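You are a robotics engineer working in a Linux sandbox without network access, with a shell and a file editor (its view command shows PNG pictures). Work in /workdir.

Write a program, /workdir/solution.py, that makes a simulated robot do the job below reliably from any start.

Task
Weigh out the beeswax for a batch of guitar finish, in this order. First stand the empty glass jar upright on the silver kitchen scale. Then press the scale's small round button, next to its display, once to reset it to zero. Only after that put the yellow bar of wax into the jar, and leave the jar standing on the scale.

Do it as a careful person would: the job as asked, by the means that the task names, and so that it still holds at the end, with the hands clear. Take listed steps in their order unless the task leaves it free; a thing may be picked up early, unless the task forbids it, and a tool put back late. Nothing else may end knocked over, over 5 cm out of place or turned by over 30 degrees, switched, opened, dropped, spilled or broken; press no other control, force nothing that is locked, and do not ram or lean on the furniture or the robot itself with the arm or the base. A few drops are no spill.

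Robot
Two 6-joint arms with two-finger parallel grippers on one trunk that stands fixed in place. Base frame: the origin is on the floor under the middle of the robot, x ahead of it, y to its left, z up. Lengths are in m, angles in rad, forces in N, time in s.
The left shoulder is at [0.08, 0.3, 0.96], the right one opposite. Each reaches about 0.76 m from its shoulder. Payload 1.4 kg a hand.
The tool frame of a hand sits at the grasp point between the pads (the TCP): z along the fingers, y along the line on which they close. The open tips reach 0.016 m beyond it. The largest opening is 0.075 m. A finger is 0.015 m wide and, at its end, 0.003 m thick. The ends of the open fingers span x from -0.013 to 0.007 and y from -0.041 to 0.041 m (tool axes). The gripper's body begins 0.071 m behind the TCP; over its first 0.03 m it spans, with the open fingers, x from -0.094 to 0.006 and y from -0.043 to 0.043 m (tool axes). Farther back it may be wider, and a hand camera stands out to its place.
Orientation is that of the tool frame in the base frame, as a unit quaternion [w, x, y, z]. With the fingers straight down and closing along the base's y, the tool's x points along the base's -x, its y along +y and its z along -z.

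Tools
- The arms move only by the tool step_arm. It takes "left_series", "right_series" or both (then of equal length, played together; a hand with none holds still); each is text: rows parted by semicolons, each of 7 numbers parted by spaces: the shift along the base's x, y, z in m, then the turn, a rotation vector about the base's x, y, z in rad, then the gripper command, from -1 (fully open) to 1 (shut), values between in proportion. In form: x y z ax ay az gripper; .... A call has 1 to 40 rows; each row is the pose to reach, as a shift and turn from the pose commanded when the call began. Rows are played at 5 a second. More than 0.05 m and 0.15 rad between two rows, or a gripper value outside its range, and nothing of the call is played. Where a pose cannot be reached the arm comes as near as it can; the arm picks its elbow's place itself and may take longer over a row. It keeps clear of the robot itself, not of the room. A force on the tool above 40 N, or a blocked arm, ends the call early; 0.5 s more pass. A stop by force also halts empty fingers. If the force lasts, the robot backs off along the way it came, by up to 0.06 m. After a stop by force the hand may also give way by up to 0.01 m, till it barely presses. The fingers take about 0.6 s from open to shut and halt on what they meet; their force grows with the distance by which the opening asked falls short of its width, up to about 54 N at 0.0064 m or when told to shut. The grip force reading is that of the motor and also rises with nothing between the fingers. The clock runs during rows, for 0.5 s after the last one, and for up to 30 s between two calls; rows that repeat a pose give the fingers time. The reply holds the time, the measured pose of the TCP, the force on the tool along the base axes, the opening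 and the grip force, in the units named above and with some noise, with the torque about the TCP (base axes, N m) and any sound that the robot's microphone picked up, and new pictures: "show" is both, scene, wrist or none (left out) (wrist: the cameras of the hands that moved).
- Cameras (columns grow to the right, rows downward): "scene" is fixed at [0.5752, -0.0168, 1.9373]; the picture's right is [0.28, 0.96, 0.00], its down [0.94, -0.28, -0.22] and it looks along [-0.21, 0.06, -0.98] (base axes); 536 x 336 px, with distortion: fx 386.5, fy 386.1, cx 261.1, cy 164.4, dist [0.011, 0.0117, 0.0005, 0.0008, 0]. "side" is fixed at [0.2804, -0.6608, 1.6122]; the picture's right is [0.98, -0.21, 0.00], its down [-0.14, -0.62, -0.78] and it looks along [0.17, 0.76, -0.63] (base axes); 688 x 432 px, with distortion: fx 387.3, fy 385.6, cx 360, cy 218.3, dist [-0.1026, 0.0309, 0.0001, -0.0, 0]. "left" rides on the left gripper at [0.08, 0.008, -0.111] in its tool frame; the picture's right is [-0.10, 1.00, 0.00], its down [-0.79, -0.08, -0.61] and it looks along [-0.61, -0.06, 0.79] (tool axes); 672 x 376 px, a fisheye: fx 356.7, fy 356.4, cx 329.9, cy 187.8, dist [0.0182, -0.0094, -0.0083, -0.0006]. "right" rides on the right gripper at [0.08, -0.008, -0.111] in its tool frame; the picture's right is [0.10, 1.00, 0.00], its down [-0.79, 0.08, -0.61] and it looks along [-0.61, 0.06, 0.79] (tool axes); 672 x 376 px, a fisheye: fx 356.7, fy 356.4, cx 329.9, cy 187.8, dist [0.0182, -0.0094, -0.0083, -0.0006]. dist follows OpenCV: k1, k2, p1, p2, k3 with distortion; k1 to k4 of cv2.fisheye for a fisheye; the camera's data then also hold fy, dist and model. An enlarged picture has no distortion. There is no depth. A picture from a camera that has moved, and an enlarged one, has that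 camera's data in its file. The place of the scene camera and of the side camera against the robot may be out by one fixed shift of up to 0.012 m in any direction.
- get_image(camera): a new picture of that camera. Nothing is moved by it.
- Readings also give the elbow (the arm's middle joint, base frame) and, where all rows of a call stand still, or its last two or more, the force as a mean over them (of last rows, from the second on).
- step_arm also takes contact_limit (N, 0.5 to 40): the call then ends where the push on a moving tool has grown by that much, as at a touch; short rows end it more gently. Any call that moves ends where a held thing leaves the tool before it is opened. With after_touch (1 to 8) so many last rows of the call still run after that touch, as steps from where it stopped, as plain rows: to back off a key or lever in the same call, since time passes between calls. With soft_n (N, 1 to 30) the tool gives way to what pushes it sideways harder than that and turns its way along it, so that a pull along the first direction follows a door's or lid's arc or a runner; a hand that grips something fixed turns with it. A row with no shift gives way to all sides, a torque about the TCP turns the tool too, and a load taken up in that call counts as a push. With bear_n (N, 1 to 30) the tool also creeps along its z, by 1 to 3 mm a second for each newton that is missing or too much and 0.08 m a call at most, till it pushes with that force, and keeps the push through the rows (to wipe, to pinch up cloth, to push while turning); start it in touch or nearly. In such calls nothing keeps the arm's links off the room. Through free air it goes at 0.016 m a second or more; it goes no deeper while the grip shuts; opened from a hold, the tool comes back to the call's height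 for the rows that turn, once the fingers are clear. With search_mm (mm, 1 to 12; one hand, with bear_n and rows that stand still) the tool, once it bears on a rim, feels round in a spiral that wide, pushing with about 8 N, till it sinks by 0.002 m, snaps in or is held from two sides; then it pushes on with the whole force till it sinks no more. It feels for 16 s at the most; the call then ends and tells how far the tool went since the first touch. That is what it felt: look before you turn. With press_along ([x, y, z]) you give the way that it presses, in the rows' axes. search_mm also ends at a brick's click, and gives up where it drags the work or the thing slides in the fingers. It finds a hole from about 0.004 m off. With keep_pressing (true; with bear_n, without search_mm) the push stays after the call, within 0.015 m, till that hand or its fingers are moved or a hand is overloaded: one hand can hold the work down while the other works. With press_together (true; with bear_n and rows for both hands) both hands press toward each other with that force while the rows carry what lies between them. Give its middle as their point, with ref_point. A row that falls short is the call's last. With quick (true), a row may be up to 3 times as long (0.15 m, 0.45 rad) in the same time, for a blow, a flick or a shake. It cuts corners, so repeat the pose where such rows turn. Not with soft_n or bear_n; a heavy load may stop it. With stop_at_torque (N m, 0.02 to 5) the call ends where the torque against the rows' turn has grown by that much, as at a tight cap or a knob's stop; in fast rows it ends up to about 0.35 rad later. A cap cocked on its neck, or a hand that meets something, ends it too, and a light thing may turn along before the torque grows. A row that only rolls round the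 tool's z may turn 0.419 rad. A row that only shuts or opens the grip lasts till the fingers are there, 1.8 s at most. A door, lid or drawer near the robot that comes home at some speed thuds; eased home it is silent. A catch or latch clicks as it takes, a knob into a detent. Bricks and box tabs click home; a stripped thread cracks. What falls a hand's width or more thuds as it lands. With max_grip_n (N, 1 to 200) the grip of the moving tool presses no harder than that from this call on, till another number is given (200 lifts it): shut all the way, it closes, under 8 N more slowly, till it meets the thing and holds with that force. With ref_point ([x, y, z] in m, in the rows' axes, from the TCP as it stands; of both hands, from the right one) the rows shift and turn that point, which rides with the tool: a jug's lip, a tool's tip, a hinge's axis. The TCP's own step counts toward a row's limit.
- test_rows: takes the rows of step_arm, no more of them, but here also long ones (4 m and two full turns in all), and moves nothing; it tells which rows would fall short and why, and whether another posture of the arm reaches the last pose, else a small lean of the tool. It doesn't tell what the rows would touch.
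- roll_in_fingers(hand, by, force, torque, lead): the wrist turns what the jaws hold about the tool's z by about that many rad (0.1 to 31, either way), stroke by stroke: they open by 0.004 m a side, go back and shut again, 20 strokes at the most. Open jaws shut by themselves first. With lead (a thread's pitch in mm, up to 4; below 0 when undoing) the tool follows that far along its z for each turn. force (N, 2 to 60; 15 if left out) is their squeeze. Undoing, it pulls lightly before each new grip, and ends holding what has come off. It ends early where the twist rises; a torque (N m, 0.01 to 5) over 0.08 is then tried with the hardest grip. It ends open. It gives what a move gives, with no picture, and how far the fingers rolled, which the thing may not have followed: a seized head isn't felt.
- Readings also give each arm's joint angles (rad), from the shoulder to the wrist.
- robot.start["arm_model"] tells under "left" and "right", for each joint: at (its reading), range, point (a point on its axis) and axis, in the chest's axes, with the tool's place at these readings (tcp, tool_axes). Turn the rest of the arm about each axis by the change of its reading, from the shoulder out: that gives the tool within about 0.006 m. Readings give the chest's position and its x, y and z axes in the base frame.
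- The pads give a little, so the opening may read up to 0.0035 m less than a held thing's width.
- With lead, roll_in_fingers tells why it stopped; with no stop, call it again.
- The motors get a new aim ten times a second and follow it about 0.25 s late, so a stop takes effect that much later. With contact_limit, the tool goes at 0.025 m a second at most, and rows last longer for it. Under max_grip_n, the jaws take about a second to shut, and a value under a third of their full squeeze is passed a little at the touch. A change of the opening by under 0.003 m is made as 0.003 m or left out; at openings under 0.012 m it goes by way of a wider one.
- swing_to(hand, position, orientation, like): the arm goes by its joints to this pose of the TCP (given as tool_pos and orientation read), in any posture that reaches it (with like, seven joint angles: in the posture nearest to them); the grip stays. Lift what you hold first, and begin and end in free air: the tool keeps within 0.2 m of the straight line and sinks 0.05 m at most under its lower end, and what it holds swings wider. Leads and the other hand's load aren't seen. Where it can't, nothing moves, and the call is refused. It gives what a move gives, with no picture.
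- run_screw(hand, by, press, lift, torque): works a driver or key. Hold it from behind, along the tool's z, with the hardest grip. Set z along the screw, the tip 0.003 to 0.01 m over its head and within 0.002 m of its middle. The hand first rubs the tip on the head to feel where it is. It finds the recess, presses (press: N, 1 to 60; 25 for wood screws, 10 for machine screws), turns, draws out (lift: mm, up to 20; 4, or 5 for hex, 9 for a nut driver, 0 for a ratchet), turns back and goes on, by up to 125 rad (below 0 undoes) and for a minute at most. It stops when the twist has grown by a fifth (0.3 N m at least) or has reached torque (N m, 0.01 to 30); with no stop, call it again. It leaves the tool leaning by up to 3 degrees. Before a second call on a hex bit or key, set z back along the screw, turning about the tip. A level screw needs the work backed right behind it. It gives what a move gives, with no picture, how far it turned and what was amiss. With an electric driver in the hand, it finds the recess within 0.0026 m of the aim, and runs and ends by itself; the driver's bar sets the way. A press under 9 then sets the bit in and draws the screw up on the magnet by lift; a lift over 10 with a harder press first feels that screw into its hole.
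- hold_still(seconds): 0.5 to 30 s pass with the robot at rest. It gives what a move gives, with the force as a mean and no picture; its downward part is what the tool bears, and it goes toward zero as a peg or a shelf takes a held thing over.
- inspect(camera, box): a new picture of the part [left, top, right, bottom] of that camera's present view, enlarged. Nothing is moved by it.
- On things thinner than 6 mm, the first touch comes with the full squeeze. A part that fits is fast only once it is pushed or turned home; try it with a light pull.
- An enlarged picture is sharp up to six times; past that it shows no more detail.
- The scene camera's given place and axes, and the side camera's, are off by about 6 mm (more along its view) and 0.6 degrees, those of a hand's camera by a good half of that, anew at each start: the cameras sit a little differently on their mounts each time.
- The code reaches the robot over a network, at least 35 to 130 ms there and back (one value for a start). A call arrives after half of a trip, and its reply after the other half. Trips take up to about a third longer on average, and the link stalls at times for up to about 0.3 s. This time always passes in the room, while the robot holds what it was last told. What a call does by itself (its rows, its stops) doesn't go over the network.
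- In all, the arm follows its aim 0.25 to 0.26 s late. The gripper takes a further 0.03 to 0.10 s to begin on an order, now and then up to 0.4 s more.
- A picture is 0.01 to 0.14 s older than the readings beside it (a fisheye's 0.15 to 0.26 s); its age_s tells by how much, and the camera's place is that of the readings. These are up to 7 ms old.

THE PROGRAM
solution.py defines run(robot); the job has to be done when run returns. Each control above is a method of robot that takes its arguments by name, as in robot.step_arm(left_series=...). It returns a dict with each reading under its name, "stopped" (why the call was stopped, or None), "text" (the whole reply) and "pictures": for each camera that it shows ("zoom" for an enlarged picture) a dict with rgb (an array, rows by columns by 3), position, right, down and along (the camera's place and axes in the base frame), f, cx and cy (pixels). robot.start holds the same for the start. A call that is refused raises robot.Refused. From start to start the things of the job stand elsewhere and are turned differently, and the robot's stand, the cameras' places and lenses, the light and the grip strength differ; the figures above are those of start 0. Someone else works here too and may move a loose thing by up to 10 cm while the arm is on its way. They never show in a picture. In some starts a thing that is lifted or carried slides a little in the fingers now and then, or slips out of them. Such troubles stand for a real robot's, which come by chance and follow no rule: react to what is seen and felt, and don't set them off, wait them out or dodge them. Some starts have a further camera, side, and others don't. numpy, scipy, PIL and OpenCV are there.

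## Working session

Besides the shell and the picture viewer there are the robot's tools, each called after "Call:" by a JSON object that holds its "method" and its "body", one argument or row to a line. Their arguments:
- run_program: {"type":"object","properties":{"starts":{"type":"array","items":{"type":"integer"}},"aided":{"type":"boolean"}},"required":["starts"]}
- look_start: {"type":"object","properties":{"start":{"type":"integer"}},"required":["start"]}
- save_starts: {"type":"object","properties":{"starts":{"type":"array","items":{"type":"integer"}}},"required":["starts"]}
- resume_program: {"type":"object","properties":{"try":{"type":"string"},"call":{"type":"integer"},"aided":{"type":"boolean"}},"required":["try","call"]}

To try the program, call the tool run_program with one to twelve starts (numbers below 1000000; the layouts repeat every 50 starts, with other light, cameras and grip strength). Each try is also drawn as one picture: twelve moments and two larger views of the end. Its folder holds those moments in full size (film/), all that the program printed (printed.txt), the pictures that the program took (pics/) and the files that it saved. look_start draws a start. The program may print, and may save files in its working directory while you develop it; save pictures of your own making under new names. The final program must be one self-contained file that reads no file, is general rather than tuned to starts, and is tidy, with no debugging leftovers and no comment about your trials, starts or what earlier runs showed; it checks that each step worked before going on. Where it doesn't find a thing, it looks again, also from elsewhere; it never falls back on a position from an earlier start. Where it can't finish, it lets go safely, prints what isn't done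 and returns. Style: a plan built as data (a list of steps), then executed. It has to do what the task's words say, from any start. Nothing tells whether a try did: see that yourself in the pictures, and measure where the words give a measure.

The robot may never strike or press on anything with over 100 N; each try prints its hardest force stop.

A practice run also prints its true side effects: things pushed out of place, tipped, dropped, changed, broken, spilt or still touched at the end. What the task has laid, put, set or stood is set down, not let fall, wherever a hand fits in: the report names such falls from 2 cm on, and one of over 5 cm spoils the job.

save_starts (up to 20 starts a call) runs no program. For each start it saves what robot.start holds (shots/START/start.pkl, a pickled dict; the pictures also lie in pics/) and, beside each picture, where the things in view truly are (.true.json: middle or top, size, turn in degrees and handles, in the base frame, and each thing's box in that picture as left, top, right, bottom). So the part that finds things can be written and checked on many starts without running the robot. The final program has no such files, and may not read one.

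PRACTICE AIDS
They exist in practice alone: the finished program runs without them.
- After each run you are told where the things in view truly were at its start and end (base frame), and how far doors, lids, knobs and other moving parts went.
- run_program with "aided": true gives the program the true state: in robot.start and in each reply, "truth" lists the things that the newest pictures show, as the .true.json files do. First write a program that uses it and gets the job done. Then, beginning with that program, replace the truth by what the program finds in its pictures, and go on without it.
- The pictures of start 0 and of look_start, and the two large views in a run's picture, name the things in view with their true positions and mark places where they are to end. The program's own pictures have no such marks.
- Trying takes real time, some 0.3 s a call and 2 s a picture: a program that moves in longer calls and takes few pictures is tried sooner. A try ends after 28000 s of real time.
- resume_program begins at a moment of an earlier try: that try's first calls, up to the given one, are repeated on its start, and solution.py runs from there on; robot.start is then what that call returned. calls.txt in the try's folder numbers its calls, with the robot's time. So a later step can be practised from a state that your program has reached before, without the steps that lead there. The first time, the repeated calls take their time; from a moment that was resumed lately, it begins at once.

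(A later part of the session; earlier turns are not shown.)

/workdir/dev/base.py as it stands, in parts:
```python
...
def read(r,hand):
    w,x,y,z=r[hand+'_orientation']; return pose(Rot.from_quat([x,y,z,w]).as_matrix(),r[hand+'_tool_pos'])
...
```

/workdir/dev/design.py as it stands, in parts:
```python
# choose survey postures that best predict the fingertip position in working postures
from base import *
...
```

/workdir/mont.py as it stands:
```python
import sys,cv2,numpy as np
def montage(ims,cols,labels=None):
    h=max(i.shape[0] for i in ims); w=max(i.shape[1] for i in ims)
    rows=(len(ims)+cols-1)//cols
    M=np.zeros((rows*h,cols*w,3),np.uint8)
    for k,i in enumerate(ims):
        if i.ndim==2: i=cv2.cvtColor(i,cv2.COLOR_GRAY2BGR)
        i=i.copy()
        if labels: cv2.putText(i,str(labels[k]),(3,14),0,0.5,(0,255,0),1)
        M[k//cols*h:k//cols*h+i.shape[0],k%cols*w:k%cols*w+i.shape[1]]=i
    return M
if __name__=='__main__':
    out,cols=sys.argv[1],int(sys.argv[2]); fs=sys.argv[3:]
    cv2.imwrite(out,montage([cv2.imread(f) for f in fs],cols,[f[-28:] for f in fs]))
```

Call:
{"method": "run_program", "body": {
  "starts": [0,2,3,7,8,9,10,15],
  "aided": true
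}}

```text
start 0: the program ran to its end; ended at 90 s after 62 calls; force stops 0; side effects: none; picture: runs/006_start0/film.png
truly, at the start (base frame, m): brush jar middle [0.494, 0.294, 0.955], turned 92.0 degrees; kitchen scale middle [0.544, -0.006, 0.909], turned -105.0 degrees; kitchen scale tare button middle [0.447, -0.036, 0.919], slid to -0.0 (shut 0.0, open 0.002); beeswax bar middle [0.48, -0.313, 0.912], turned -92.0 degrees; pencil middle [0.68, 0.207, 0.904], turned -82.0 degrees; try square middle [0.712, 0.483, 0.908], turned -88.0 degrees; eraser middle [0.7, 0.35, 0.906], turned -70.0 degrees
truly, at the end (base frame, m): brush jar middle [0.494, 0.294, 0.955], turned 92.0 degrees; kitchen scale middle [0.544, -0.006, 0.909], turned -105.0 degrees; kitchen scale tare button middle [0.447, -0.036, 0.919], slid to -0.0 (shut 0.0, open 0.002); beeswax bar middle [0.48, -0.313, 0.912], turned -92.0 degrees
truly, parts that move: kitchen scale tare button slides from 0 (shut) to 2 (open) mm: -0 at the start, -0 to -0 on the way, -0 at the end; bevel tongue turns from 0 (shut) to 175 (open) degrees: 9 at the start, 9 to 9 on the way, 9 at the end; bevel locking knob turns from 0 (shut) to 120 (open) degrees: 0 at the start, 0 to 0 on the way, 0 at the end

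start 2: the program ran to its end; ended at 89 s after 62 calls; force stops 0; side effects: none; picture: runs/006_start2/film.png
truly, at the start (base frame, m): brush jar middle [0.379, 0.192, 0.955], turned 19.0 degrees; kitchen scale middle [0.475, -0.049, 0.909], turned -95.0 degrees; kitchen scale tare button middle [0.384, -0.096, 0.919], slid to -0.0 (shut 0.0, open 0.002); beeswax bar middle [0.37, -0.27, 0.912], turned 177.0 degrees; pencil middle [0.63, 0.207, 0.904], turned -82.0 degrees; eraser middle [0.65, 0.35, 0.906], turned -70.0 degrees; try square middle [0.662, 0.483, 0.908], turned -88.0 degrees
truly, at the end (base frame, m): brush jar middle [0.379, 0.192, 0.955], turned 19.0 degrees; kitchen scale middle [0.475, -0.049, 0.909], turned -95.0 degrees; kitchen scale tare button middle [0.384, -0.096, 0.919], slid to -0.0 (shut 0.0, open 0.002); beeswax bar middle [0.37, -0.27, 0.912], turned 177.0 degrees; try square middle [0.662, 0.483, 0.908], turned -88.0 degrees
truly, parts that move: kitchen scale tare button slides from 0 (shut) to 2 (open) mm: -0 at the start, -0 to -0 on the way, -0 at the end; bevel tongue turns from 0 (shut) to 175 (open) degrees: 9 at the start, 9 to 9 on the way, 9 at the end; bevel locking knob turns from 0 (shut) to 120 (open) degrees: 0 at the start, 0 to 0 on the way, 0 at the end

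start 3: the program ran to its end; ended at 94 s after 62 calls; force stops 0; side effects: none; picture: runs/006_start3/film.png
truly, at the start (base frame, m): brush jar middle [0.573, 0.175, 0.955], turned 106.0 degrees; kitchen scale middle [0.62, -0.05, 0.909], turned -90.0 degrees; kitchen scale tare button middle [0.534, -0.105, 0.919], slid to -0.0 (shut 0.0, open 0.002); beeswax bar middle [0.634, -0.214, 0.912], turned 66.0 degrees; try square middle [0.762, 0.433, 0.908], turned -88.0 degrees; eraser middle [0.75, 0.3, 0.906], turned -70.0 degrees; pencil middle [0.73, 0.157, 0.904], turned -82.0 degrees
truly, at the end (base frame, m): brush jar middle [0.484, 0.174, 0.955], turned 106.0 degrees; kitchen scale middle [0.62, -0.05, 0.909], turned -90.0 degrees; kitchen scale tare button middle [0.534, -0.105, 0.919], slid to -0.0 (shut 0.0, open 0.002); beeswax bar middle [0.634, -0.214, 0.912], turned 66.0 degrees
truly, parts that move: kitchen scale tare button slides from 0 (shut) to 2 (open) mm: -0 at the start, -0 to -0 on the way, -0 at the end; bevel tongue turns from 0 (shut) to 175 (open) degrees: 9 at the start, 9 to 9 on the way, 9 at the end

start 7: the program ran to its end; ended at 90 s after 62 calls; force stops 0; side effects: none; picture: runs/006_start7/film.png
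truly, at the start (base frame, m): brush jar middle [0.561, 0.352, 0.955], turned 47.0 degrees; kitchen scale middle [0.458, 0.047, 0.909], turned -49.0 degrees; kitchen scale tare button middle [0.43, -0.051, 0.919], slid to -0.0 (shut 0.0, open 0.002); beeswax bar middle [0.641, -0.147, 0.912], turned -16.0 degrees; pencil middle [0.68, 0.257, 0.904], turned -82.0 degrees; eraser middle [0.7, 0.4, 0.906], turned -70.0 degrees; try square middle [0.712, 0.533, 0.908], turned -88.0 degrees
truly, at the end (base frame, m): brush jar middle [0.561, 0.352, 0.955], turned 47.0 degrees; kitchen scale middle [0.458, 0.047, 0.909], turned -49.0 degrees; kitchen scale tare button middle [0.43, -0.051, 0.919], slid to -0.0 (shut 0.0, open 0.002); beeswax bar middle [0.641, -0.147, 0.912], turned -16.0 degrees
truly, parts that move: kitchen scale tare button slides from 0 (shut) to 2 (open) mm: -0 at the start, -0 to -0 on the way, -0 at the end; bevel tongue turns from 0 (shut) to 175 (open) degrees: 9 at the start, 9 to 9 on the way, 9 at the end; bevel locking knob turns from 0 (shut) to 120 (open) degrees: 0 at the start, 0 to 0 on the way, 0 at the end

start 8: the program ran to its end; ended at 92 s after 62 calls; force stops 0; side effects: none; picture: runs/006_start8/film.png
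truly, at the start (base frame, m): brush jar middle [0.424, 0.194, 0.955], turned -76.0 degrees; kitchen scale middle [0.609, -0.08, 0.909], turned -96.0 degrees; kitchen scale tare button middle [0.517, -0.125, 0.919], slid to -0.0 (shut 0.0, open 0.002); beeswax bar middle [0.559, -0.372, 0.912], turned 141.0 degrees; try square middle [0.712, 0.433, 0.908], turned -88.0 degrees; eraser middle [0.7, 0.3, 0.906], turned -70.0 degrees; pencil middle [0.68, 0.157, 0.904], turned -82.0 degrees
truly, at the end (base frame, m): brush jar middle [0.424, 0.194, 0.955], turned -76.0 degrees; kitchen scale middle [0.609, -0.08, 0.909], turned -96.0 degrees; kitchen scale tare button middle [0.517, -0.125, 0.919], slid to -0.0 (shut 0.0, open 0.002); beeswax bar middle [0.559, -0.372, 0.912], turned 141.0 degrees
truly, parts that move: kitchen scale tare button slides from 0 (shut) to 2 (open) mm: -0 at the start, -0 to -0 on the way, -0 at the end; bevel tongue turns from 0 (shut) to 175 (open) degrees: 9 at the start, 9 to 9 on the way, 9 at the end; bevel locking knob turns from 0 (shut) to 120 (open) degrees: 0 at the start, 0 to 0 on the way, 0 at the end

start 9: the program ran to its end; ended at 91 s after 62 calls; force stops 0; side effects: none; picture: runs/006_start9/film.png
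truly, at the start (base frame, m): brush jar middle [0.507, 0.163, 0.955], turned 75.0 degrees; kitchen scale middle [0.611, -0.179, 0.909], turned -88.0 degrees; kitchen scale tare button middle [0.527, -0.238, 0.919], slid to -0.0 (shut 0.0, open 0.002); beeswax bar middle [0.562, -0.319, 0.912], turned 6.0 degrees; try square middle [0.762, 0.333, 0.908], turned -88.0 degrees
truly, at the end (base frame, m): brush jar middle [0.507, 0.163, 0.955], turned 75.0 degrees; kitchen scale middle [0.611, -0.179, 0.909], turned -88.0 degrees; kitchen scale tare button middle [0.527, -0.238, 0.919], slid to -0.0 (shut 0.0, open 0.002); beeswax bar middle [0.562, -0.319, 0.912], turned 6.0 degrees
truly, parts that move: kitchen scale tare button slides from 0 (shut) to 2 (open) mm: -0 at the start, -0 to -0 on the way, -0 at the end

start 10: the program ran to its end; ended at 94 s after 62 calls; force stops 0; side effects: none; picture: runs/006_start10/film.png
truly, at the start (base frame, m): brush jar middle [0.484, 0.204, 0.955], turned -154.0 degrees; kitchen scale middle [0.57, -0.1, 0.909], turned -90.0 degrees; kitchen scale tare button middle [0.484, -0.155, 0.919], slid to -0.0 (shut 0.0, open 0.002); beeswax bar middle [0.525, -0.248, 0.912], turned 70.0 degrees; try square middle [0.712, 0.383, 0.908], turned -88.0 degrees; eraser middle [0.7, 0.25, 0.906], turned -70.0 degrees; pencil middle [0.68, 0.107, 0.904], turned -82.0 degrees
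truly, at the end (base frame, m): brush jar middle [0.484, 0.204, 0.955], turned -154.0 degrees; kitchen scale middle [0.57, -0.1, 0.909], turned -90.0 degrees; kitchen scale tare button middle [0.484, -0.155, 0.919], slid to -0.0 (shut 0.0, open 0.002); beeswax bar middle [0.525, -0.248, 0.912], turned 70.0 degrees
truly, parts that move: kitchen scale tare button slides from 0 (shut) to 2 (open) mm: -0 at the start, -0 to -0 on the way, -0 at the end; bevel tongue turns from 0 (shut) to 175 (open) degrees: 9 at the start, 9 to 9 on the way, 9 at the end; bevel locking knob turns from 0 (shut) to 120 (open) degrees: 0 at the start, 0 to 0 on the way, 0 at the end

start 15: the program ran to its end; ended at 94 s after 62 calls; force stops 0; side effects: none; picture: runs/006_start15/film.png
truly, at the start (base frame, m): brush jar middle [0.635, 0.254, 0.955], turned -43.0 degrees; kitchen scale middle [0.575, 0.028, 0.909], turned -113.0 degrees; kitchen scale tare button middle [0.474, 0.011, 0.919], slid to -0.0 (shut 0.0, open 0.002); beeswax bar middle [0.713, -0.2, 0.912], turned -125.0 degrees; pencil middle [0.78, 0.207, 0.904], turned -82.0 degrees; try square middle [0.812, 0.483, 0.908], turned -88.0 degrees; eraser middle [0.8, 0.35, 0.906], turned -70.0 degrees
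truly, at the end (base frame, m): brush jar middle [0.635, 0.254, 0.955], turned -43.0 degrees; kitchen scale middle [0.575, 0.028, 0.909], turned -113.0 degrees; kitchen scale tare button middle [0.474, 0.011, 0.919], slid to -0.0 (shut 0.0, open 0.002); beeswax bar middle [0.713, -0.2, 0.912], turned -125.0 degrees
truly, parts that move: kitchen scale tare button slides from 0 (shut) to 2 (open) mm: -0 at the start, -0 to -0 on the way, -0 at the end
```

```bash
cd /workdir/dev; mkdir -p parts; cat > parts/10_geometry.py <<'E'
"""Weigh out beeswax: jar onto the scale, tare once, wax into the jar.

The robot first calibrates its arms and cameras from its own pictures. The jar is wider than the
gripper opens, so it is carried by its wall. The bar only fits into the jar lengthwise, so it is
stood on end on the bench, taken again by its top and lowered in.

Poses are 4 x 4 matrices in the base frame; lengths are in m, angles in rad, forces in N.
"""
import itertools
from dataclasses import dataclass
from typing import Callable

import cv2
import numpy as np
from numpy.linalg import inv, norm
from scipy.optimize import least_squares
from scipy.spatial.transform import Rotation

# ------------------------------------------------------------------------------ the things

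BENCH = 0.900
PLATE = 0.918
JAR_RADIUS, JAR_BORE, JAR_HEIGHT, JAR_FLOOR = 0.038, 0.035, 0.110, 0.004
WAX_HALF, WAX_ROUNDING = np.array([0.035, 0.0225, 0.0125]), 0.004

# The scale's frame lies in the middle of its plate, with x pointing away from the display.
SCALE_HALF, SCALE_CORNER = np.array([0.110, 0.085]), 0.020
DISPLAY_AT, DISPLAY_HALF = np.array([-0.086, 0.0, 0.0]), np.array([0.012, 0.030])
BUTTON_AT, BUTTON_RADIUS = np.array([-0.086, -0.055, 0.003]), 0.009


class Setback(Exception):
    """An attempt didn't work out; the step may look again and retry."""


# ------------------------------------------------------------------------------ geometry

UP = np.array([0.0, 0.0, 1.0])


def unit(v):
    return v / np.maximum(norm(v, axis=-1, keepdims=True), 1e-12)


def rot(vector):
    return Rotation.from_rotvec(vector).as_matrix()


def rotvec(matrix):
    return Rotation.from_matrix(matrix).as_rotvec()


def pose(axes, place):
    T = np.eye(4)
    T[:3, :3], T[:3, 3] = axes, place
    return T


def turn(axis, angle, place=(0, 0, 0)):
    """The pose at `place`, turned about coordinate axis 0, 1 or 2."""
    i, j = (axis + 1) % 3, (axis + 2) % 3
    T = np.eye(4)
    T[i, i] = T[j, j] = np.cos(angle)
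    T[j, i] = np.sin(angle)
    T[i, j] = -T[j, i]
    T[:3, 3] = place
    return T


def apply(T, points):
    return np.asarray(points) @ T[:3, :3].T + T[:3, 3]


def shifted(T, by):
    return pose(T[:3, :3], T[:3, 3] + by)


def difference(A, B):
    """The shift and the rotation vector that take pose A to pose B."""
    return B[:3, 3] - A[:3, 3], rotvec(B[:3, :3] @ A[:3, :3].T)


def between(A, B, share):
    shift, spin = difference(A, B)
    return pose(rot(share * spin) @ A[:3, :3], A[:3, 3] + share * shift)


def level(heading):
    return np.array([np.cos(heading), np.sin(heading), 0.0])


def heading_of(v):
    return np.arctan2(v[1], v[0])


def aim(place, heading, lean, roll=0.0):
    """A tool pose whose fingers point `lean` away from straight down, toward `heading`."""
    return turn(2, heading, place) @ turn(1, np.pi - lean) @ turn(2, roll)


def grid(*axes):
    return np.stack(np.meshgrid(*axes, indexing="ij"), -1).reshape(-1, len(axes))


def span(half, step):
    count = int(round(half / step))
    return np.arange(-count, count + 1) * step


def box_distance(points, half):
    """Signed distance from a box that is centred on the origin."""
    d = np.abs(points) - half
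    return norm(np.maximum(d, 0), axis=-1) + np.minimum(d.max(-1), 0)


# ------------------------------------------------------------------------------ kinematics

SIDE = {"left": 1, "right": -1}
JOINT_LOW = np.array([-2.58, -1.536, 0.035, -1.536, 0.035, -2.059])
JOINT_HIGH = np.array([3.02, 2.059, 3.054, 1.536, 3.107, 2.059])
UPPER_ARM, FOREARM, WRIST = 0.264, np.array([-0.06, 0.0, 0.245]), 0.074
SHOULDER_OUT, HAND = 0.02, np.array([0.044, 0.0, 0.1665])
OPEN = 0.075
TIP = np.array([0.006, 0.0, 0.016])  # where the fingers' straight edges end, in the tool frame


def shoulder(hand):
    return np.array([0.06, 0.3 * SIDE[hand], 0.96])


def frames(hand, q):
    """The frames of the six joints, and last of the tool."""
    s = SIDE[hand]
    links = [turn(2, -s * q[0], shoulder(hand)), turn(1, q[1], (SHOULDER_OUT, 0, 0)),
             turn(1, q[2], (0, 0, UPPER_ARM)), turn(1, q[3], FOREARM),
             turn(0, -s * (q[4] - np.pi / 2), (0, 0, WRIST)), turn(2, -s * q[5]), turn(2, 0, HAND)]
    return np.array(list(itertools.accumulate(links, np.matmul)))


def solve(hand, T):
    """Joint angles for a tool pose, and how much farther the arm could stretch."""
    s, forearm = SIDE[hand], norm(FOREARM)
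    wrist = apply(T, -HAND) - shoulder(hand)
    yaw = heading_of(wrist)
    R = turn(2, -yaw) @ T
    pitch = np.arctan2(R[0, 2], R[2, 2]) % (2 * np.pi)
    out = norm(wrist[:2]) - SHOULDER_OUT - WRIST * np.sin(pitch)
    up = wrist[2] - WRIST * np.cos(pitch)
    cosine = (out ** 2 + up ** 2 - UPPER_ARM ** 2 - forearm ** 2) / (2 * UPPER_ARM * forearm)
    bend = np.arccos(np.clip(cosine, -1, 1))
    lift = np.arctan2(out, up) - np.arctan2(np.sin(bend), UPPER_ARM / forearm + np.cos(bend))
    elbow = bend + np.arctan2(-FOREARM[0], FOREARM[2])
    q = [-s * yaw, lift, elbow, pitch - lift - elbow,
         np.pi / 2 + s * np.arcsin(np.clip(R[1, 2], -1, 1)), -s * np.arctan2(R[1, 0], R[1, 1])]
    return np.array(q), UPPER_ARM + forearm - np.hypot(out, up)


def levers(hand, q):
    """The lever with which the hand's weight turns each joint."""
    F = frames(hand, q)
    axes = F[range(6), :3, [2, 1, 1, 1, 0, 2]] * np.array([1, 1, 1, 1, -SIDE[hand], 0])[:, None]
    return np.sum(axes * np.cross(apply(F[5], 0.08 * UP) - F[:6, :3, 3], -UP), axis=1)


def read_pose(reply, hand):
    w, x, y, z = reply[f"{hand}_orientation"]
    return pose(Rotation.from_quat([x, y, z, w]).as_matrix(), reply[f"{hand}_tool_pos"])


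E
cat > parts/20_view.py <<'E'
# ------------------------------------------------------------------------------ pictures

def given_pose(picture):
    axes = np.column_stack([picture[k] for k in ("right", "down", "along")])
    return pose(rot(rotvec(axes)), picture["position"])


class View:
    """A picture with its lens and the pose of its camera."""

    def __init__(self, picture, T):
        self.rgb, self.T = np.asarray(picture["rgb"]), T
        self.size = np.array(self.rgb.shape[1::-1])
        self.focal = np.array([picture["f"], picture.get("fy", picture["f"])])
        self.centre = np.array([picture["cx"], picture["cy"]]) + PIXEL_SHIFT
        self.dist, self.fisheye = picture.get("dist"), picture.get("model") == "fisheye"
        self._slopes = {}

    @property
    def eye(self):
        return self.T[:3, 3]

    def _fisheye_gain(self, angle):
        return np.polyval([*self.dist[::-1], 1], np.minimum(angle ** 2, 1.7))

    def project(self, points):
        d = (points - self.eye) @ self.T[:3, :3]
        if self.fisheye:
            r = np.maximum(norm(d[..., :2], axis=-1, keepdims=True), 1e-9)
            angle = np.arctan2(r, d[..., 2:])
            return d[..., :2] / r * angle * self._fisheye_gain(angle) * self.focal + self.centre
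        xy = d[..., :2] / np.maximum(d[..., 2:], 1e-3)
        if self.dist is not None:
            k1, k2, p1, p2, k3 = self.dist
            r2 = np.minimum(np.sum(xy ** 2, -1, keepdims=True), 2)
            xy = xy * (np.polyval([k3, k2, k1, 1], r2) + 2 * xy @ [[p2], [p1]]) + r2 * [p2, p1]
        return xy * self.focal + self.centre

    def rays(self, pixels):
        """Unit directions in the base frame."""
        xy = (np.asarray(pixels, float).reshape(-1, 2) - self.centre) / self.focal
        if self.fisheye:
            angle = r = np.maximum(norm(xy, axis=1, keepdims=True), 1e-9)
            for _ in range(8):
                angle = r / self._fisheye_gain(angle)
            xy = xy / r * np.tan(angle)
        elif self.dist is not None:
            xy = cv2.undistortPoints(xy[:, None], np.eye(3), np.asarray(self.dist, float))[:, 0]
        return unit(np.column_stack([xy, np.ones(len(xy))])) @ self.T[:3, :3].T

    def pixels_per_metre(self, point):
        return self.focal[0] / norm(point - self.eye)

    def edge_strength(self, points, tangents, blur, faint):
        """From 0 to 1 for each point: how clearly an edge runs through it along its tangent."""
        blur = round(max(blur, 0.8), 1)
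        if blur not in self._slopes:
            smooth = cv2.GaussianBlur(np.log(self.rgb.astype(np.float32) + 30), (0, 0), blur)
            self._slopes[blur] = [blur * g for g in np.gradient(smooth, axis=(1, 0))]
        at = self.project(points)
        way = unit(self.project(points + 1e-4 * tangents) - at).astype(np.float32)
        du, dv = (sample(g, at) for g in self._slopes[blur])
        across = norm(du * way[..., 1:] - dv * way[..., :1], axis=-1)
        along = norm(du * way[..., :1] + dv * way[..., 1:], axis=-1)
        return np.maximum(across - 2 * along, 0) / (across + faint)


def sample(image, pixels):
    pixels = np.clip(pixels, -9999, 9999).astype(np.float32)
    return cv2.remap(image, pixels[..., 0], pixels[..., 1], cv2.INTER_LINEAR)


def climb(score, start, steps, rounds=4):
    """Climb to the nearest peak of a score that rates many candidates at once."""
    best, moves = np.asarray(start, float), grid(*[[0, -s, s] for s in steps])
    for _ in range(rounds):
        for _ in range(8):
            scores = score(best + moves)
            best = best + moves[scores.argmax()]
            if scores.argmax() == 0:
                break
        moves = moves / 2
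    return best, scores.max()


def peaks(score, candidates, count, apart):
    """The best candidates whose places lie some way apart."""
    parts = np.array_split(candidates, len(candidates) // 1000 + 1)
    scores, found = np.concatenate([score(part) for part in parts]), []
    while len(found) < count and scores.max() > -np.inf:
        found.append(candidates[scores.argmax()])
        scores[norm(candidates[:, :2] - found[-1][:2], axis=1) < apart] = -np.inf
    return found

PIXEL_SHIFT = 0.0

E
cat > parts/30_calib.py <<'E'
# ------------------------------------------------------------------------------ self-calibration

SAG = np.array([0.0, 0.015, 0.015, 0.04, 0.04, 0.0])  # each joint's give per metre of lever
SEEN_TIPS = np.array([[0.005, -0.039, 0.016], [0.005, 0.039, 0.016]])
# Likely sizes of an arm's errors: six joint offsets, then its camera's turn and shift.
LIKELY_ERRORS = np.array([0.012, 0.012, 0.012, 0.05, 0.04, 0.05] + [0.006] * 3 + [0.005] * 3)


class ArmModel:
    """Converts between what an arm reads and where it truly is."""

    def __init__(self, hand, mount, errors=np.zeros(12)):
        self.hand, self.offsets = hand, errors[:6]
        self.mount = pose(rot(errors[6:9]) @ mount[:3, :3], mount[:3, 3] + errors[9:])

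    def true_pose(self, read):
        q = solve(self.hand, read)[0]
        return frames(self.hand, q + self.offsets + SAG * levers(self.hand, q))[-1]

    def read_pose(self, true):
        q = solve(self.hand, true)[0]
        return frames(self.hand, q - self.offsets - SAG * levers(self.hand, q))[-1]

    def slack(self, true):
        """How far inside the arm's range a pose is; 0.1 m of stretch count as 1 rad."""
        q, stretch = solve(self.hand, true)
        both = np.array([q, q - self.offsets])
        return min((both - JOINT_LOW).min(), (JOINT_HIGH - both).min(), 10 * stretch)


def gripper_mask(views):
    """The part of a hand camera's picture that stays dark wherever the hand looks."""
    light = np.percentile([v.rgb.mean(2) for v in views], 80, axis=0).astype(np.uint8)
    dark = cv2.threshold(light, 0, 1, cv2.THRESH_BINARY_INV | cv2.THRESH_OTSU)[1]
    labels = cv2.connectedComponents(cv2.morphologyEx(dark, cv2.MORPH_OPEN, np.ones((3, 3))))[1]
    return labels == np.bincount(labels[labels > 0]).argmax()


def fingertip_pixels(mask):
    """The ends of the two open fingers, which stand up from the picture's lower edge."""
    rows, columns = np.nonzero(mask)
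    tips = []
    for half in (columns < mask.shape[1] / 2, columns >= mask.shape[1] / 2):
        top = rows[half].min()
        tips.append([columns[half & (rows <= top + 2)].mean(), top])
    return np.array(tips)


def match_views(views, masks):
    """Features that two views share: (first view, second view, first ray, second ray)."""
    sift, matcher = cv2.SIFT_create(1200, contrastThreshold=0.02, enable_precise_upscale=True), cv2.BFMatcher()
    features, shared = {}, []
    for i, (view, mask) in enumerate(zip(views, masks)):
        free = cv2.erode((~mask).astype(np.uint8), np.ones((11, 11)))
        spots, looks = sift.detectAndCompute(cv2.cvtColor(view.rgb, cv2.COLOR_RGB2GRAY), free)
        if len(spots) > 20:
            features[i] = view.rays([s.pt for s in spots]), np.sqrt(looks / looks.sum(1)[:, None])
    for i, j in itertools.combinations(features, 2):
        pairs = [(a.queryIdx, a.trainIdx)
                 for a, b in matcher.knnMatch(features[i][1], features[j][1], 2)
                 if a.distance < 0.75 * b.distance]
        if len(pairs) < 15:
            continue
        a, b = (features[k][0][index] for k, index in zip((i, j), np.transpose(pairs)))
        good = cv2.findEssentialMat(a[:, :2] / a[:, 2:], b[:, :2] / b[:, 2:], np.eye(3),
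                                    cv2.RANSAC, 0.999, 0.004)[1]
        if good is not None and good.sum() >= 14:
            shared += [(i, j, a[k], b[k]) for k in np.flatnonzero(good)]
    return [np.array(column) for column in zip(*shared)]


def calibrate_arms(shots, mounts):
    """Fit both arms' errors so that the rays to the room's features meet.

    `shots` holds (hand, read tool pose, picture). The fingertips tie each camera to its hand.
    """
    views = [View(picture, np.eye(4)) for _, _, picture in shots]
    own = {hand: [v for v, shot in zip(views, shots) if shot[0] == hand] for hand in SIDE}
    masks = {hand: gripper_mask(own[hand]) for hand in SIDE}
    tips = {hand: fingertip_pixels(masks[hand]) for hand in SIDE}
    matches = match_views(views, [masks[shot[0]] for shot in shots])
    if not matches or len(matches[0]) < 300:
        raise Setback("the hand cameras show too little of the room")
    first, second, rays_a, rays_b = matches

    def models(x):
        return {hand: ArmModel(hand, mounts[hand], errors * LIKELY_ERRORS)
                for hand, errors in zip(SIDE, x.reshape(2, -1))}

    def misfit(x):
        arms = models(x)
        T = np.array([arms[hand].true_pose(read) @ arms[hand].mount for hand, read, _ in shots])
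        a = np.einsum("nij,nj->ni", T[first, :3, :3], rays_a)
        b = np.einsum("nij,nj->ni", T[second, :3, :3], rays_b)
        base = unit(T[second, :3, 3] - T[first, :3, 3])
        plane_a, plane_b = np.cross(base, a), np.cross(base, b)
        gaps = np.sum(plane_a * b, 1) / np.sqrt(np.sum(plane_a ** 2 + plane_b ** 2, 1))
        off_tips = [own[h][0].project(apply(inv(arms[h].mount), SEEN_TIPS)) - tips[h] for h in SIDE]
        return gaps * views[0].focal[0], np.ravel(off_tips)

    def residuals(x, tolerance):
        gaps, off_tips = misfit(x)
        robust = np.sign(gaps) * np.sqrt(np.log1p((gaps / tolerance) ** 2))
        return np.concatenate([robust, 2 * off_tips, x])

    x = np.zeros(2 * len(LIKELY_ERRORS))
    for tolerance in (8, 2, 0.8):
        x = least_squares(residuals, x, args=(tolerance,), ftol=1e-4, max_nfev=15).x
    gaps, off_tips = misfit(x)
    note("calibration", len(gaps), np.median(np.abs(gaps)), off_tips, x)
    if np.median(np.abs(gaps)) > 0.8 or np.abs(off_tips).max() > 4:
        raise Setback("the hand cameras' pictures don't agree")
    return models(x)


E
cat > parts/40_find.py <<'E'
# ------------------------------------------------------------------------------ finding the scale

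def ring(radius, count):
    """Points and tangents of a level circle."""
    out = np.array([level(a) for a in np.arange(count) * 2 * np.pi / count])
    return radius * out, np.cross(UP, out)


def rectangle(half, corner, count):
    """Points and tangents of a level rectangle's sides, without its corners."""
    points, tangents, half = [], [], np.append(half, 0)
    for out, along in zip(*ring(1, 4)):
        for s in np.linspace(-1, 1, count):
            points.append(out * half + s * along * (half - corner))
            tangents.append(along)
    return np.array(points), np.array(tangents)


def scale_score(view, blur, count):
    """Rates candidates (x, y, heading, drop below the plate's height along the line of sight)."""
    parts = [rectangle(SCALE_HALF, SCALE_CORNER, 2 * count), rectangle(DISPLAY_HALF, 0.003, count),
             ring(BUTTON_RADIUS, 2 * count)]
    places = [-0.001 * UP, DISPLAY_AT, BUTTON_AT - 0.0015 * UP]
    model = np.vstack([part[0] + at for part, at in zip(parts, places)])
    ways = np.vstack([part[1] for part in parts])
    outline = np.arange(len(model)) < 8 * count

    def score(c):
        axes = rot(c[:, 2:3] * UP).transpose(0, 2, 1)
        middle = np.column_stack([c[:, :2], np.full(len(c), PLATE)])
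        if c.shape[1] > 3:
            middle += c[:, 3:] * unit(middle - view.eye)
        points, tangents = model @ axes + middle[:, None], ways @ axes
        near = outline & (np.sum(np.cross(tangents, UP) * (view.eye - points), -1) > 0)
        points[..., 2] -= PLATE_EDGE * near
        return view.edge_strength(points, tangents, blur, 0.05).mean(1)
    return score

PLATE_EDGE = 0.004

def fit_scale(view, guess, reach, free_range=False):
    """The scale's pose near a guess, and how clearly it shows."""
    density = view.pixels_per_metre(guess[:3, 3])
    start = [*guess[:2, 3], heading_of(guess[:, 0])]
    candidates = start + grid(span(reach, 0.003), span(reach, 0.003), span(0.06, 0.03))
    best = peaks(scale_score(view, 0.002 * density, 4), candidates, 1, 1)[0]
    steps = [0.001, 0.001, 0.01] + [0.01] * free_range
    best = np.append(best, [0] * free_range)
    for blur in (0.0012, 0.0005):
        best, quality = climb(scale_score(view, blur * density, 12), best, steps)
    middle = np.append(best[:2], PLATE)
    return turn(2, best[2], middle + best[3:].sum() * unit(middle - view.eye)), quality


E
cat > build.sh <<'E'
cd /workdir/dev; cat parts/*.py > sol.py; cat >> sol.py <<'F'

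def note(*a):
    pass
F
E
sh build.sh; cat > tcal.py <<'E'
import sol,pickle,sys,time,os
from sol import *
np.set_printoptions(linewidth=200,suppress=True,precision=1)
def load(n):
    D=pickle.load(open(f'../runs/006_start{n}/log.pkl','rb')); st=D['start']
    D['mounts']={h:inv(read_pose(st,h))@given_pose(st['pictures'][h]) for h in SIDE}
    D['shots']=[(h,given_pose(r['pictures'][h])@inv(D['mounts'][h]),r['pictures'][h]) for h,r in D['survey']]
    return D
def true_scale(r):
    t={t['name']:t for t in r['truth']}; s=t['kitchen scale']; return turn(2,np.radians(s['yaw']+90),[*s['centre'][:2],PLATE])
N=[0,2,3,7,8,9,10,15]
if __name__=='__main__':
  sol.note=lambda k,n,m,t,x:print('  ',n,'%.3f'%m,t,np.degrees(x.reshape(2,-1)*LIKELY_ERRORS)[:,:6].ravel())
  for n in N:
    D=load(n); t=time.time(); A=calibrate_arms(D['shots'],D['mounts']); S=true_scale(D['start']); o=[]
    pickle.dump(A,open(f'cal{n}.pkl','wb'))
    for cam,k,r,p in D['views']:
        if cam in SIDE and k in('scale','scale_all'):
            v=View(p,A[cam].true_pose(given_pose(p)@inv(D['mounts'][cam]))@A[cam].mount)
            T,q=fit_scale(v,S,.02,True); d,w=difference(S,T); o.append(f'{cam[0]} {d*1000} {np.degrees(w[2]):.1f} q{q:.2f}')
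    print(n,'%.1fs'%(time.time()-t),' | '.join(o))
E
python3 tcal.py
```

```text
   4830 0.346 [ 1.5  0.1 -1.3  0.4  0.7 -0.2 -1.  -0.3] [ 0.4  0.8 -0.5  0.6  2.3 -0.2  1.2  0.3 -0.  -0.7  2.  -1.6]
0 6.0s l [  1.2   1.9 -11.7] 0.4 q0.47 | l [  1.    2.8 -10. ] 0.4 q0.60 | r [-13.6  -2.5  -3.3] -1.2 q0.34 | r [  1.1   4.4 -11.3] -0.2 q0.60
   2932 1.004 [-1.7 -4.3  0.1  5.6  0.   0.1 -0.3 -0.1] [ 2.9  1.3 -2.1  0.8 -2.5 18.6 -2.2  0.3 -0.7  1.6  0.   1. ]Traceback (most recent call last):
  File "/workdir/dev/tcal.py", line 15, in <module>
    D=load(n); t=time.time(); A=calibrate_arms(D['shots'],D['mounts']); S=true_scale(D['start']); o=[]
                                ~~~~~~~~~~~~~~^^^^^^^^^^^^^^^^^^^^^^^^
  File "/workdir/dev/sol.py", line 377, in calibrate_arms
    raise Setback("the hand cameras' pictures don't agree")
sol.Setback: the hand cameras' pictures don't agree
```

```bash
cd /workdir/dev; cat > v3.py <<'E'
from tcal import *
sys.path.insert(0,'..')
from mont import montage
ims=[]
for n in N:
    D=load(n)
    for h in SIDE:
        m=gripper_mask([View(p,np.eye(4)) for hh,_,p in D['shots'] if hh==h]); ims.append(cv2.resize(m.astype(np.uint8)*255,None,fx=.4,fy=.4))
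D=load(2)
ims+=[cv2.resize(p['rgb'][...,::-1],None,fx=.4,fy=.4,interpolation=cv2.INTER_AREA) for _,_,p in D['shots']]
cv2.imwrite('../view/a.png',montage(ims,4))
E
python3 v3.py
```

```text
(no output)
```

View /workdir/view/a.png

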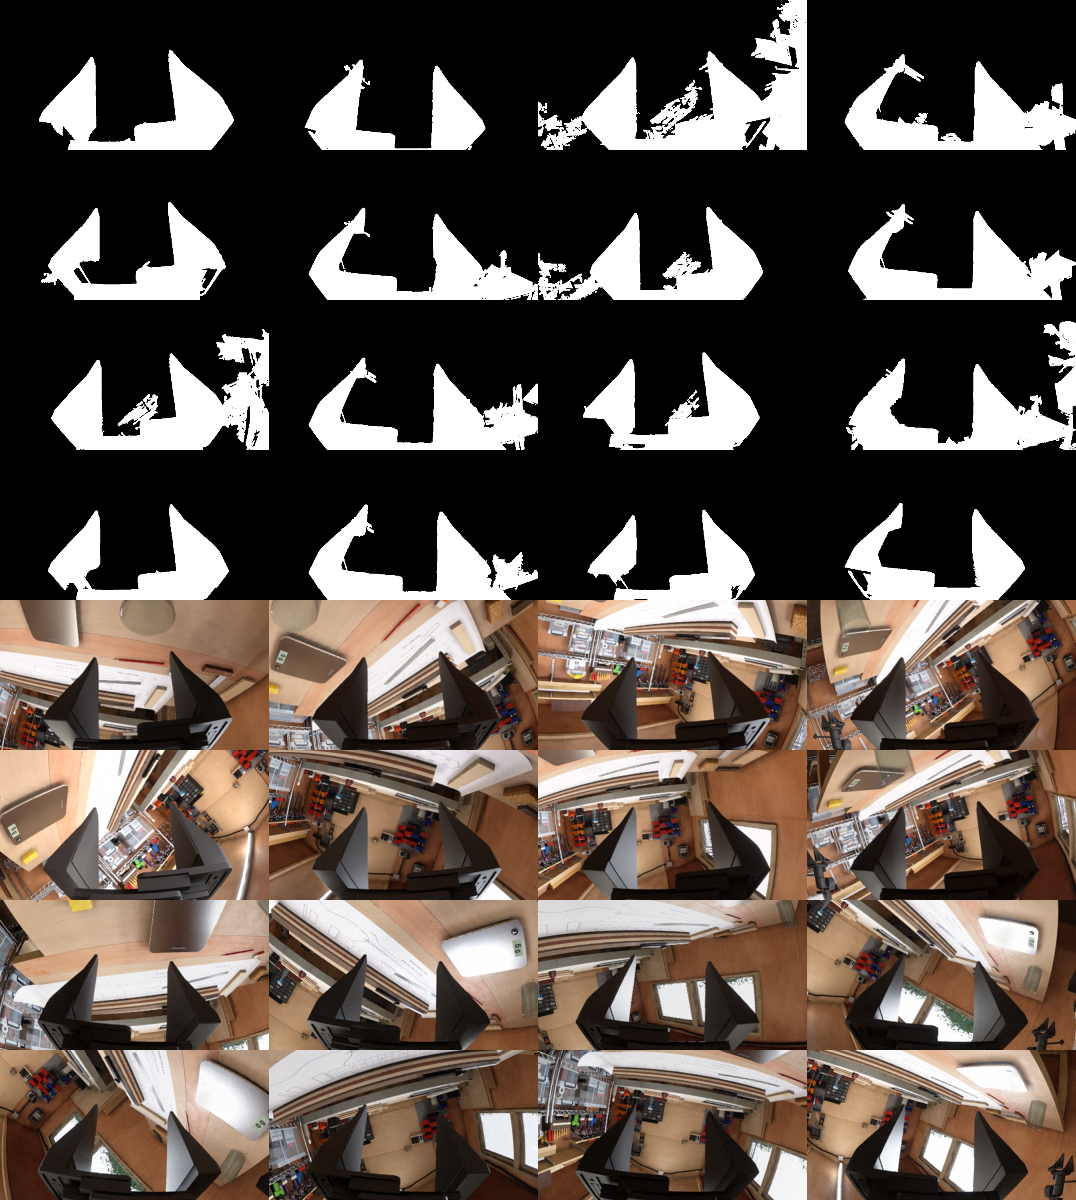

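```bash
cd /workdir/dev; python3 - <<'E'
import re
s=open('parts/30_calib.py').read()
a=s.index('def gripper_mask'); b=s.index('def match_views')
s=s[:a]+'''def gripper_mask(view, tool, opening, margin):
    """The pixels of a hand camera's view that its own fingers may cover."""
    mask = np.zeros(view.rgb.shape[:2], np.uint8)
    back = np.array([0, 0.028, 0.045, 0.07, 0.1])
    solids = [finger_corners(side, opening, back[i:i + 2]) for side in (-1, 1) for i in range(4)]
    solids.append(grid([0.006, -0.04], [-0.06, 0, 0.06], [-0.056, -0.1]))
    for solid in solids:
        outline = cv2.convexHull(view.project(apply(tool, solid)).reshape(-1, 2).astype(np.int32))
        cv2.fillConvexPoly(mask, outline, 1)
        cv2.polylines(mask, [outline], True, 1, int(2 * margin * view.pixels_per_metre(tool[:3, 3])))
    return mask > 0


def fingertip_pixels(views, tool):
    """Where the open fingers end, from the edges that all views of a hand camera have in common."""
    back = np.linspace(0.004, 0.042, 14)
    edges = np.array([finger_corners(side, OPEN, back)[k] for side in (-1, 1) for k in (1, 2)])
    points = apply(tool, edges).reshape(-1, 3)
    tangents = unit(np.gradient(apply(tool, edges), axis=1)).reshape(-1, 3)

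    def score(blur):
        return lambda shifts: np.mean([view.edge_strength(points + shifts[:, None], tangents, blur, 0.1)
                                       for view in views], axis=(0, 2))

    shift = peaks(score(3), grid(*[span(0.015, 0.0025)] * 3), 1, 1)[0]
    shift, quality = climb(score(1), shift, [0.001] * 3)
    note("fingers", shift @ tool[:3, :3], quality)
    return views[0].project(apply(tool, OPEN_TIPS) + shift)


'''+s[b:]
s=s.replace("masks = {hand: gripper_mask(own[hand]) for hand in SIDE}","masks = {hand: gripper_mask(own[hand][0], inv(mounts[hand]), OPEN, 0.005) for hand in SIDE}")
s=s.replace("fingertip_pixels(masks[hand])","fingertip_pixels(own[hand], inv(mounts[hand]))").replace("SEEN_TIPS = np.array([[0.005, -0.039, 0.016], [0.005, 0.039, 0.016]])\n","OPEN_TIPS = TIP + [[0, -OPEN / 2, 0], [0, OPEN / 2, 0]]\n").replace("SEEN_TIPS","OPEN_TIPS")
s=s.replace("cv2.erode((~mask).astype(np.uint8), np.ones((11, 11)))","(~mask).astype(np.uint8)")
open('parts/30_calib.py','w').write(s)
s=open('parts/10_geometry.py').read()
s=s.replace('def read_pose(reply','''def finger_corners(side, opening, back):
    """The four corners of a finger's cross-sections, `back` behind its tip, in the tool frame."""
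    width = np.interp(back, [0, 0.045, 0.057, 0.068], [0.011, 0.051, 0.066, 0.099])
    thickness = np.interp(back, [0, 0.028, 0.07], [0.003, 0.0075, 0.023])
    return np.array([TIP + np.column_stack([-a * width, side * (opening / 2 + b * thickness), -back])
                     for a in (0, 1) for b in (0, 1)])


def read_pose(reply''')
open('parts/10_geometry.py','w').write(s)
s=open('tcal.py').read()
s=s.replace("sol.note=lambda k,n,m,t,x:print('  ',n,'%.3f'%m,t,np.degrees(x.reshape(2,-1)*LIKELY_ERRORS)[:,:6].ravel())","sol.note=lambda k,n,m,t=0,x=0:print('   fingers',n*1000,'%.2f'%m,end='') if k=='fingers' else print('\\n  ',n,'%.3f'%m,t,np.degrees(x.reshape(2,-1)*LIKELY_ERRORS)[:,:6].ravel())")
open('tcal.py','w').write(s)
E
sh build.sh; python3 tcal.py
```

```text
   fingers [ 8.9 -0.4 -9. ] 0.52   fingers [-1.2 -2.9 -8.3] 0.46
   3948 0.365 [ 1.8  0.3 -1.2 -0.   1.1 -0.2 -1.7 -0.2] [ 0.3  0.8 -0.2  0.3  2.3 -0.3  1.2  0.3  0.4 -1.2  2.  -1.5]
0 5.3s l [-3.4 10.9 -2.5] 0.8 q0.33 | l [  2.4   2.  -13.3] 0.2 q0.61 | r [-12.7  -1.2  -6.5] -1.0 q0.34 | r [-12.6  -0.   -6.5] -1.9 q0.28
   fingers [ 6.7  0.9 -6. ] 0.48   fingers [ 2.5  0.4 -3.2] 0.46
   3281 0.373 [ 1.4 -0.1 -1.3  0.2  1.1 -0.2 -1.5  0. ] [-0.1  0.6 -0.9  0.6 -2.6  1.9 -0.4  0.4 -0.9  1.6  0.3  0.2]
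2 4.9s l [ -4.7 -11.1  -5. ] -0.7 q0.53 | l [ -2.8 -14.8  -7.5] -0.6 q0.59 | r [-1.  -1.9 -6.3] -1.3 q0.48 | r [-1.9 -1.9 -5.4] -1.1 q0.55
   fingers [ 3.1  0.7 -2.5] 0.49   fingers [-2.7 -1.5 -1. ] 0.47
   3395 0.368 [ 1.4 -0.2 -1.2  0.2  0.7  0.2 -0.8  0.1] [ 1.2  0.2 -0.7 -0.1 -1.  -1.1 -0.9  0.5 -0.7  3.2  2.  -2.7]
3 4.5s l [ -3.3 -19.  -11.4] -1.6 q0.52 | l [ -3.3 -18.3 -10. ] -0.9 q0.65 | r [ -2.7 -11.6  -5.5] -1.1 q0.51 | r [-1.4 -9.1 -6.3] -0.9 q0.64
   fingers [-2.9  1.3 -2.6] 0.52   fingers [ 0.1  0.5 -1.5] 0.49
   3311 0.420 [ 1.7  0.2 -1.1 -0.1  1.  -0.2 -1.3 -0.1] [-0.7  0.4 -0.2  1.6  0.9 -1.7  1.  -0.  -0.5 -0.6 -0.1 -0.4]
7 6.2s l [-1.9  6.9 -9. ] 1.6 q0.43 | l [ 0.8  5.  -9.9] 1.1 q0.49 | r [ -1.2   9.1 -10.4] 1.3 q0.48 | r [-2.   8.6 -8.6] 1.4 q0.59
   fingers [ 0.7  3.1 -1.6] 0.49   fingers [-2.2 -0.5 -3.1] 0.48
   3021 0.337 [ 1.2 -0.2 -1.4  0.2  0.8 -0.  -1.2 -0.1] [ 0.5  0.1 -0.5  0.5  0.6  0.2  0.6  0.2 -0.9  2.3  1.6  3.5]
8 6.7s l [-1.9 -3.6 -8.6] -0.3 q0.53 | l [-0.6 -4.1 -8.5] 0.1 q0.65 | r [-4.5  3.6 -7.7] -1.2 q0.51 | r [-4.   5.9 -7.7] -0.1 q0.64
   fingers [ 2.2 -2.8  0.4] 0.49   fingers [-2.4  0.9 -3.5] 0.50
   3356 0.392 [ 0.9 -0.1 -0.7 -0.   0.8 -0.1 -1.  -0.2] [ 0.9  1.2 -1.3  1.   1.6 -4.6 -0.9  0.5 -0.3  2.2 -2.6 -0.3]
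9 5.6s l [ -1.9  -5.9 -14.8] 0.3 q0.57 | l [ -0.9  -7.7 -14.8] 0.7 q0.63 | r [ -5.6   2.8 -12.3] 0.2 q0.53 | r [ -3.5   3.5 -13.9] 0.2 q0.59
   fingers [ 1.9  1.6 -5.1] 0.53   fingers [ 1.9  1.5 -3.4] 0.47
   3575 0.397 [ 1.7  0.  -1.2 -0.1  1.3 -0.  -1.5 -0.4] [ 0.5  0.2 -0.9  0.3 -2.6 -1.5 -0.9  0.  -0.6  2.2  1.2  4.7]
10 5.1s l [ -6.5 -14.1  -4.3] -0.9 q0.55 | l [ -5.4 -16.   -4.3] -0.6 q0.66 | r [-4.1 -9.7 -3.4] -1.4 q0.53 | r [-2.1 -7.5 -5. ] -1.1 q0.66
   fingers [-6.  -2.8 -1.4] 0.49   fingers [ 3.2 -1.6 -2.1] 0.51
   3325 0.341 [ 1.6 -0.2 -1.5  0.2  0.4  0.1 -0.7 -0. ] [-1.4  0.5 -0.3  1.2 -2.3 -0.   1.4  0.2 -0.3 -0.3  1.7  5.2]
15 4.6s l [-14.5  12.1   0. ] 0.0 q0.20 | l [  1.2   0.2 -11.2] 0.9 q0.55 | r [-19.1   2.6   0. ] 0.0 q0.29 | r [-17.7   4.   -0.8] 0.3 q0.35
```

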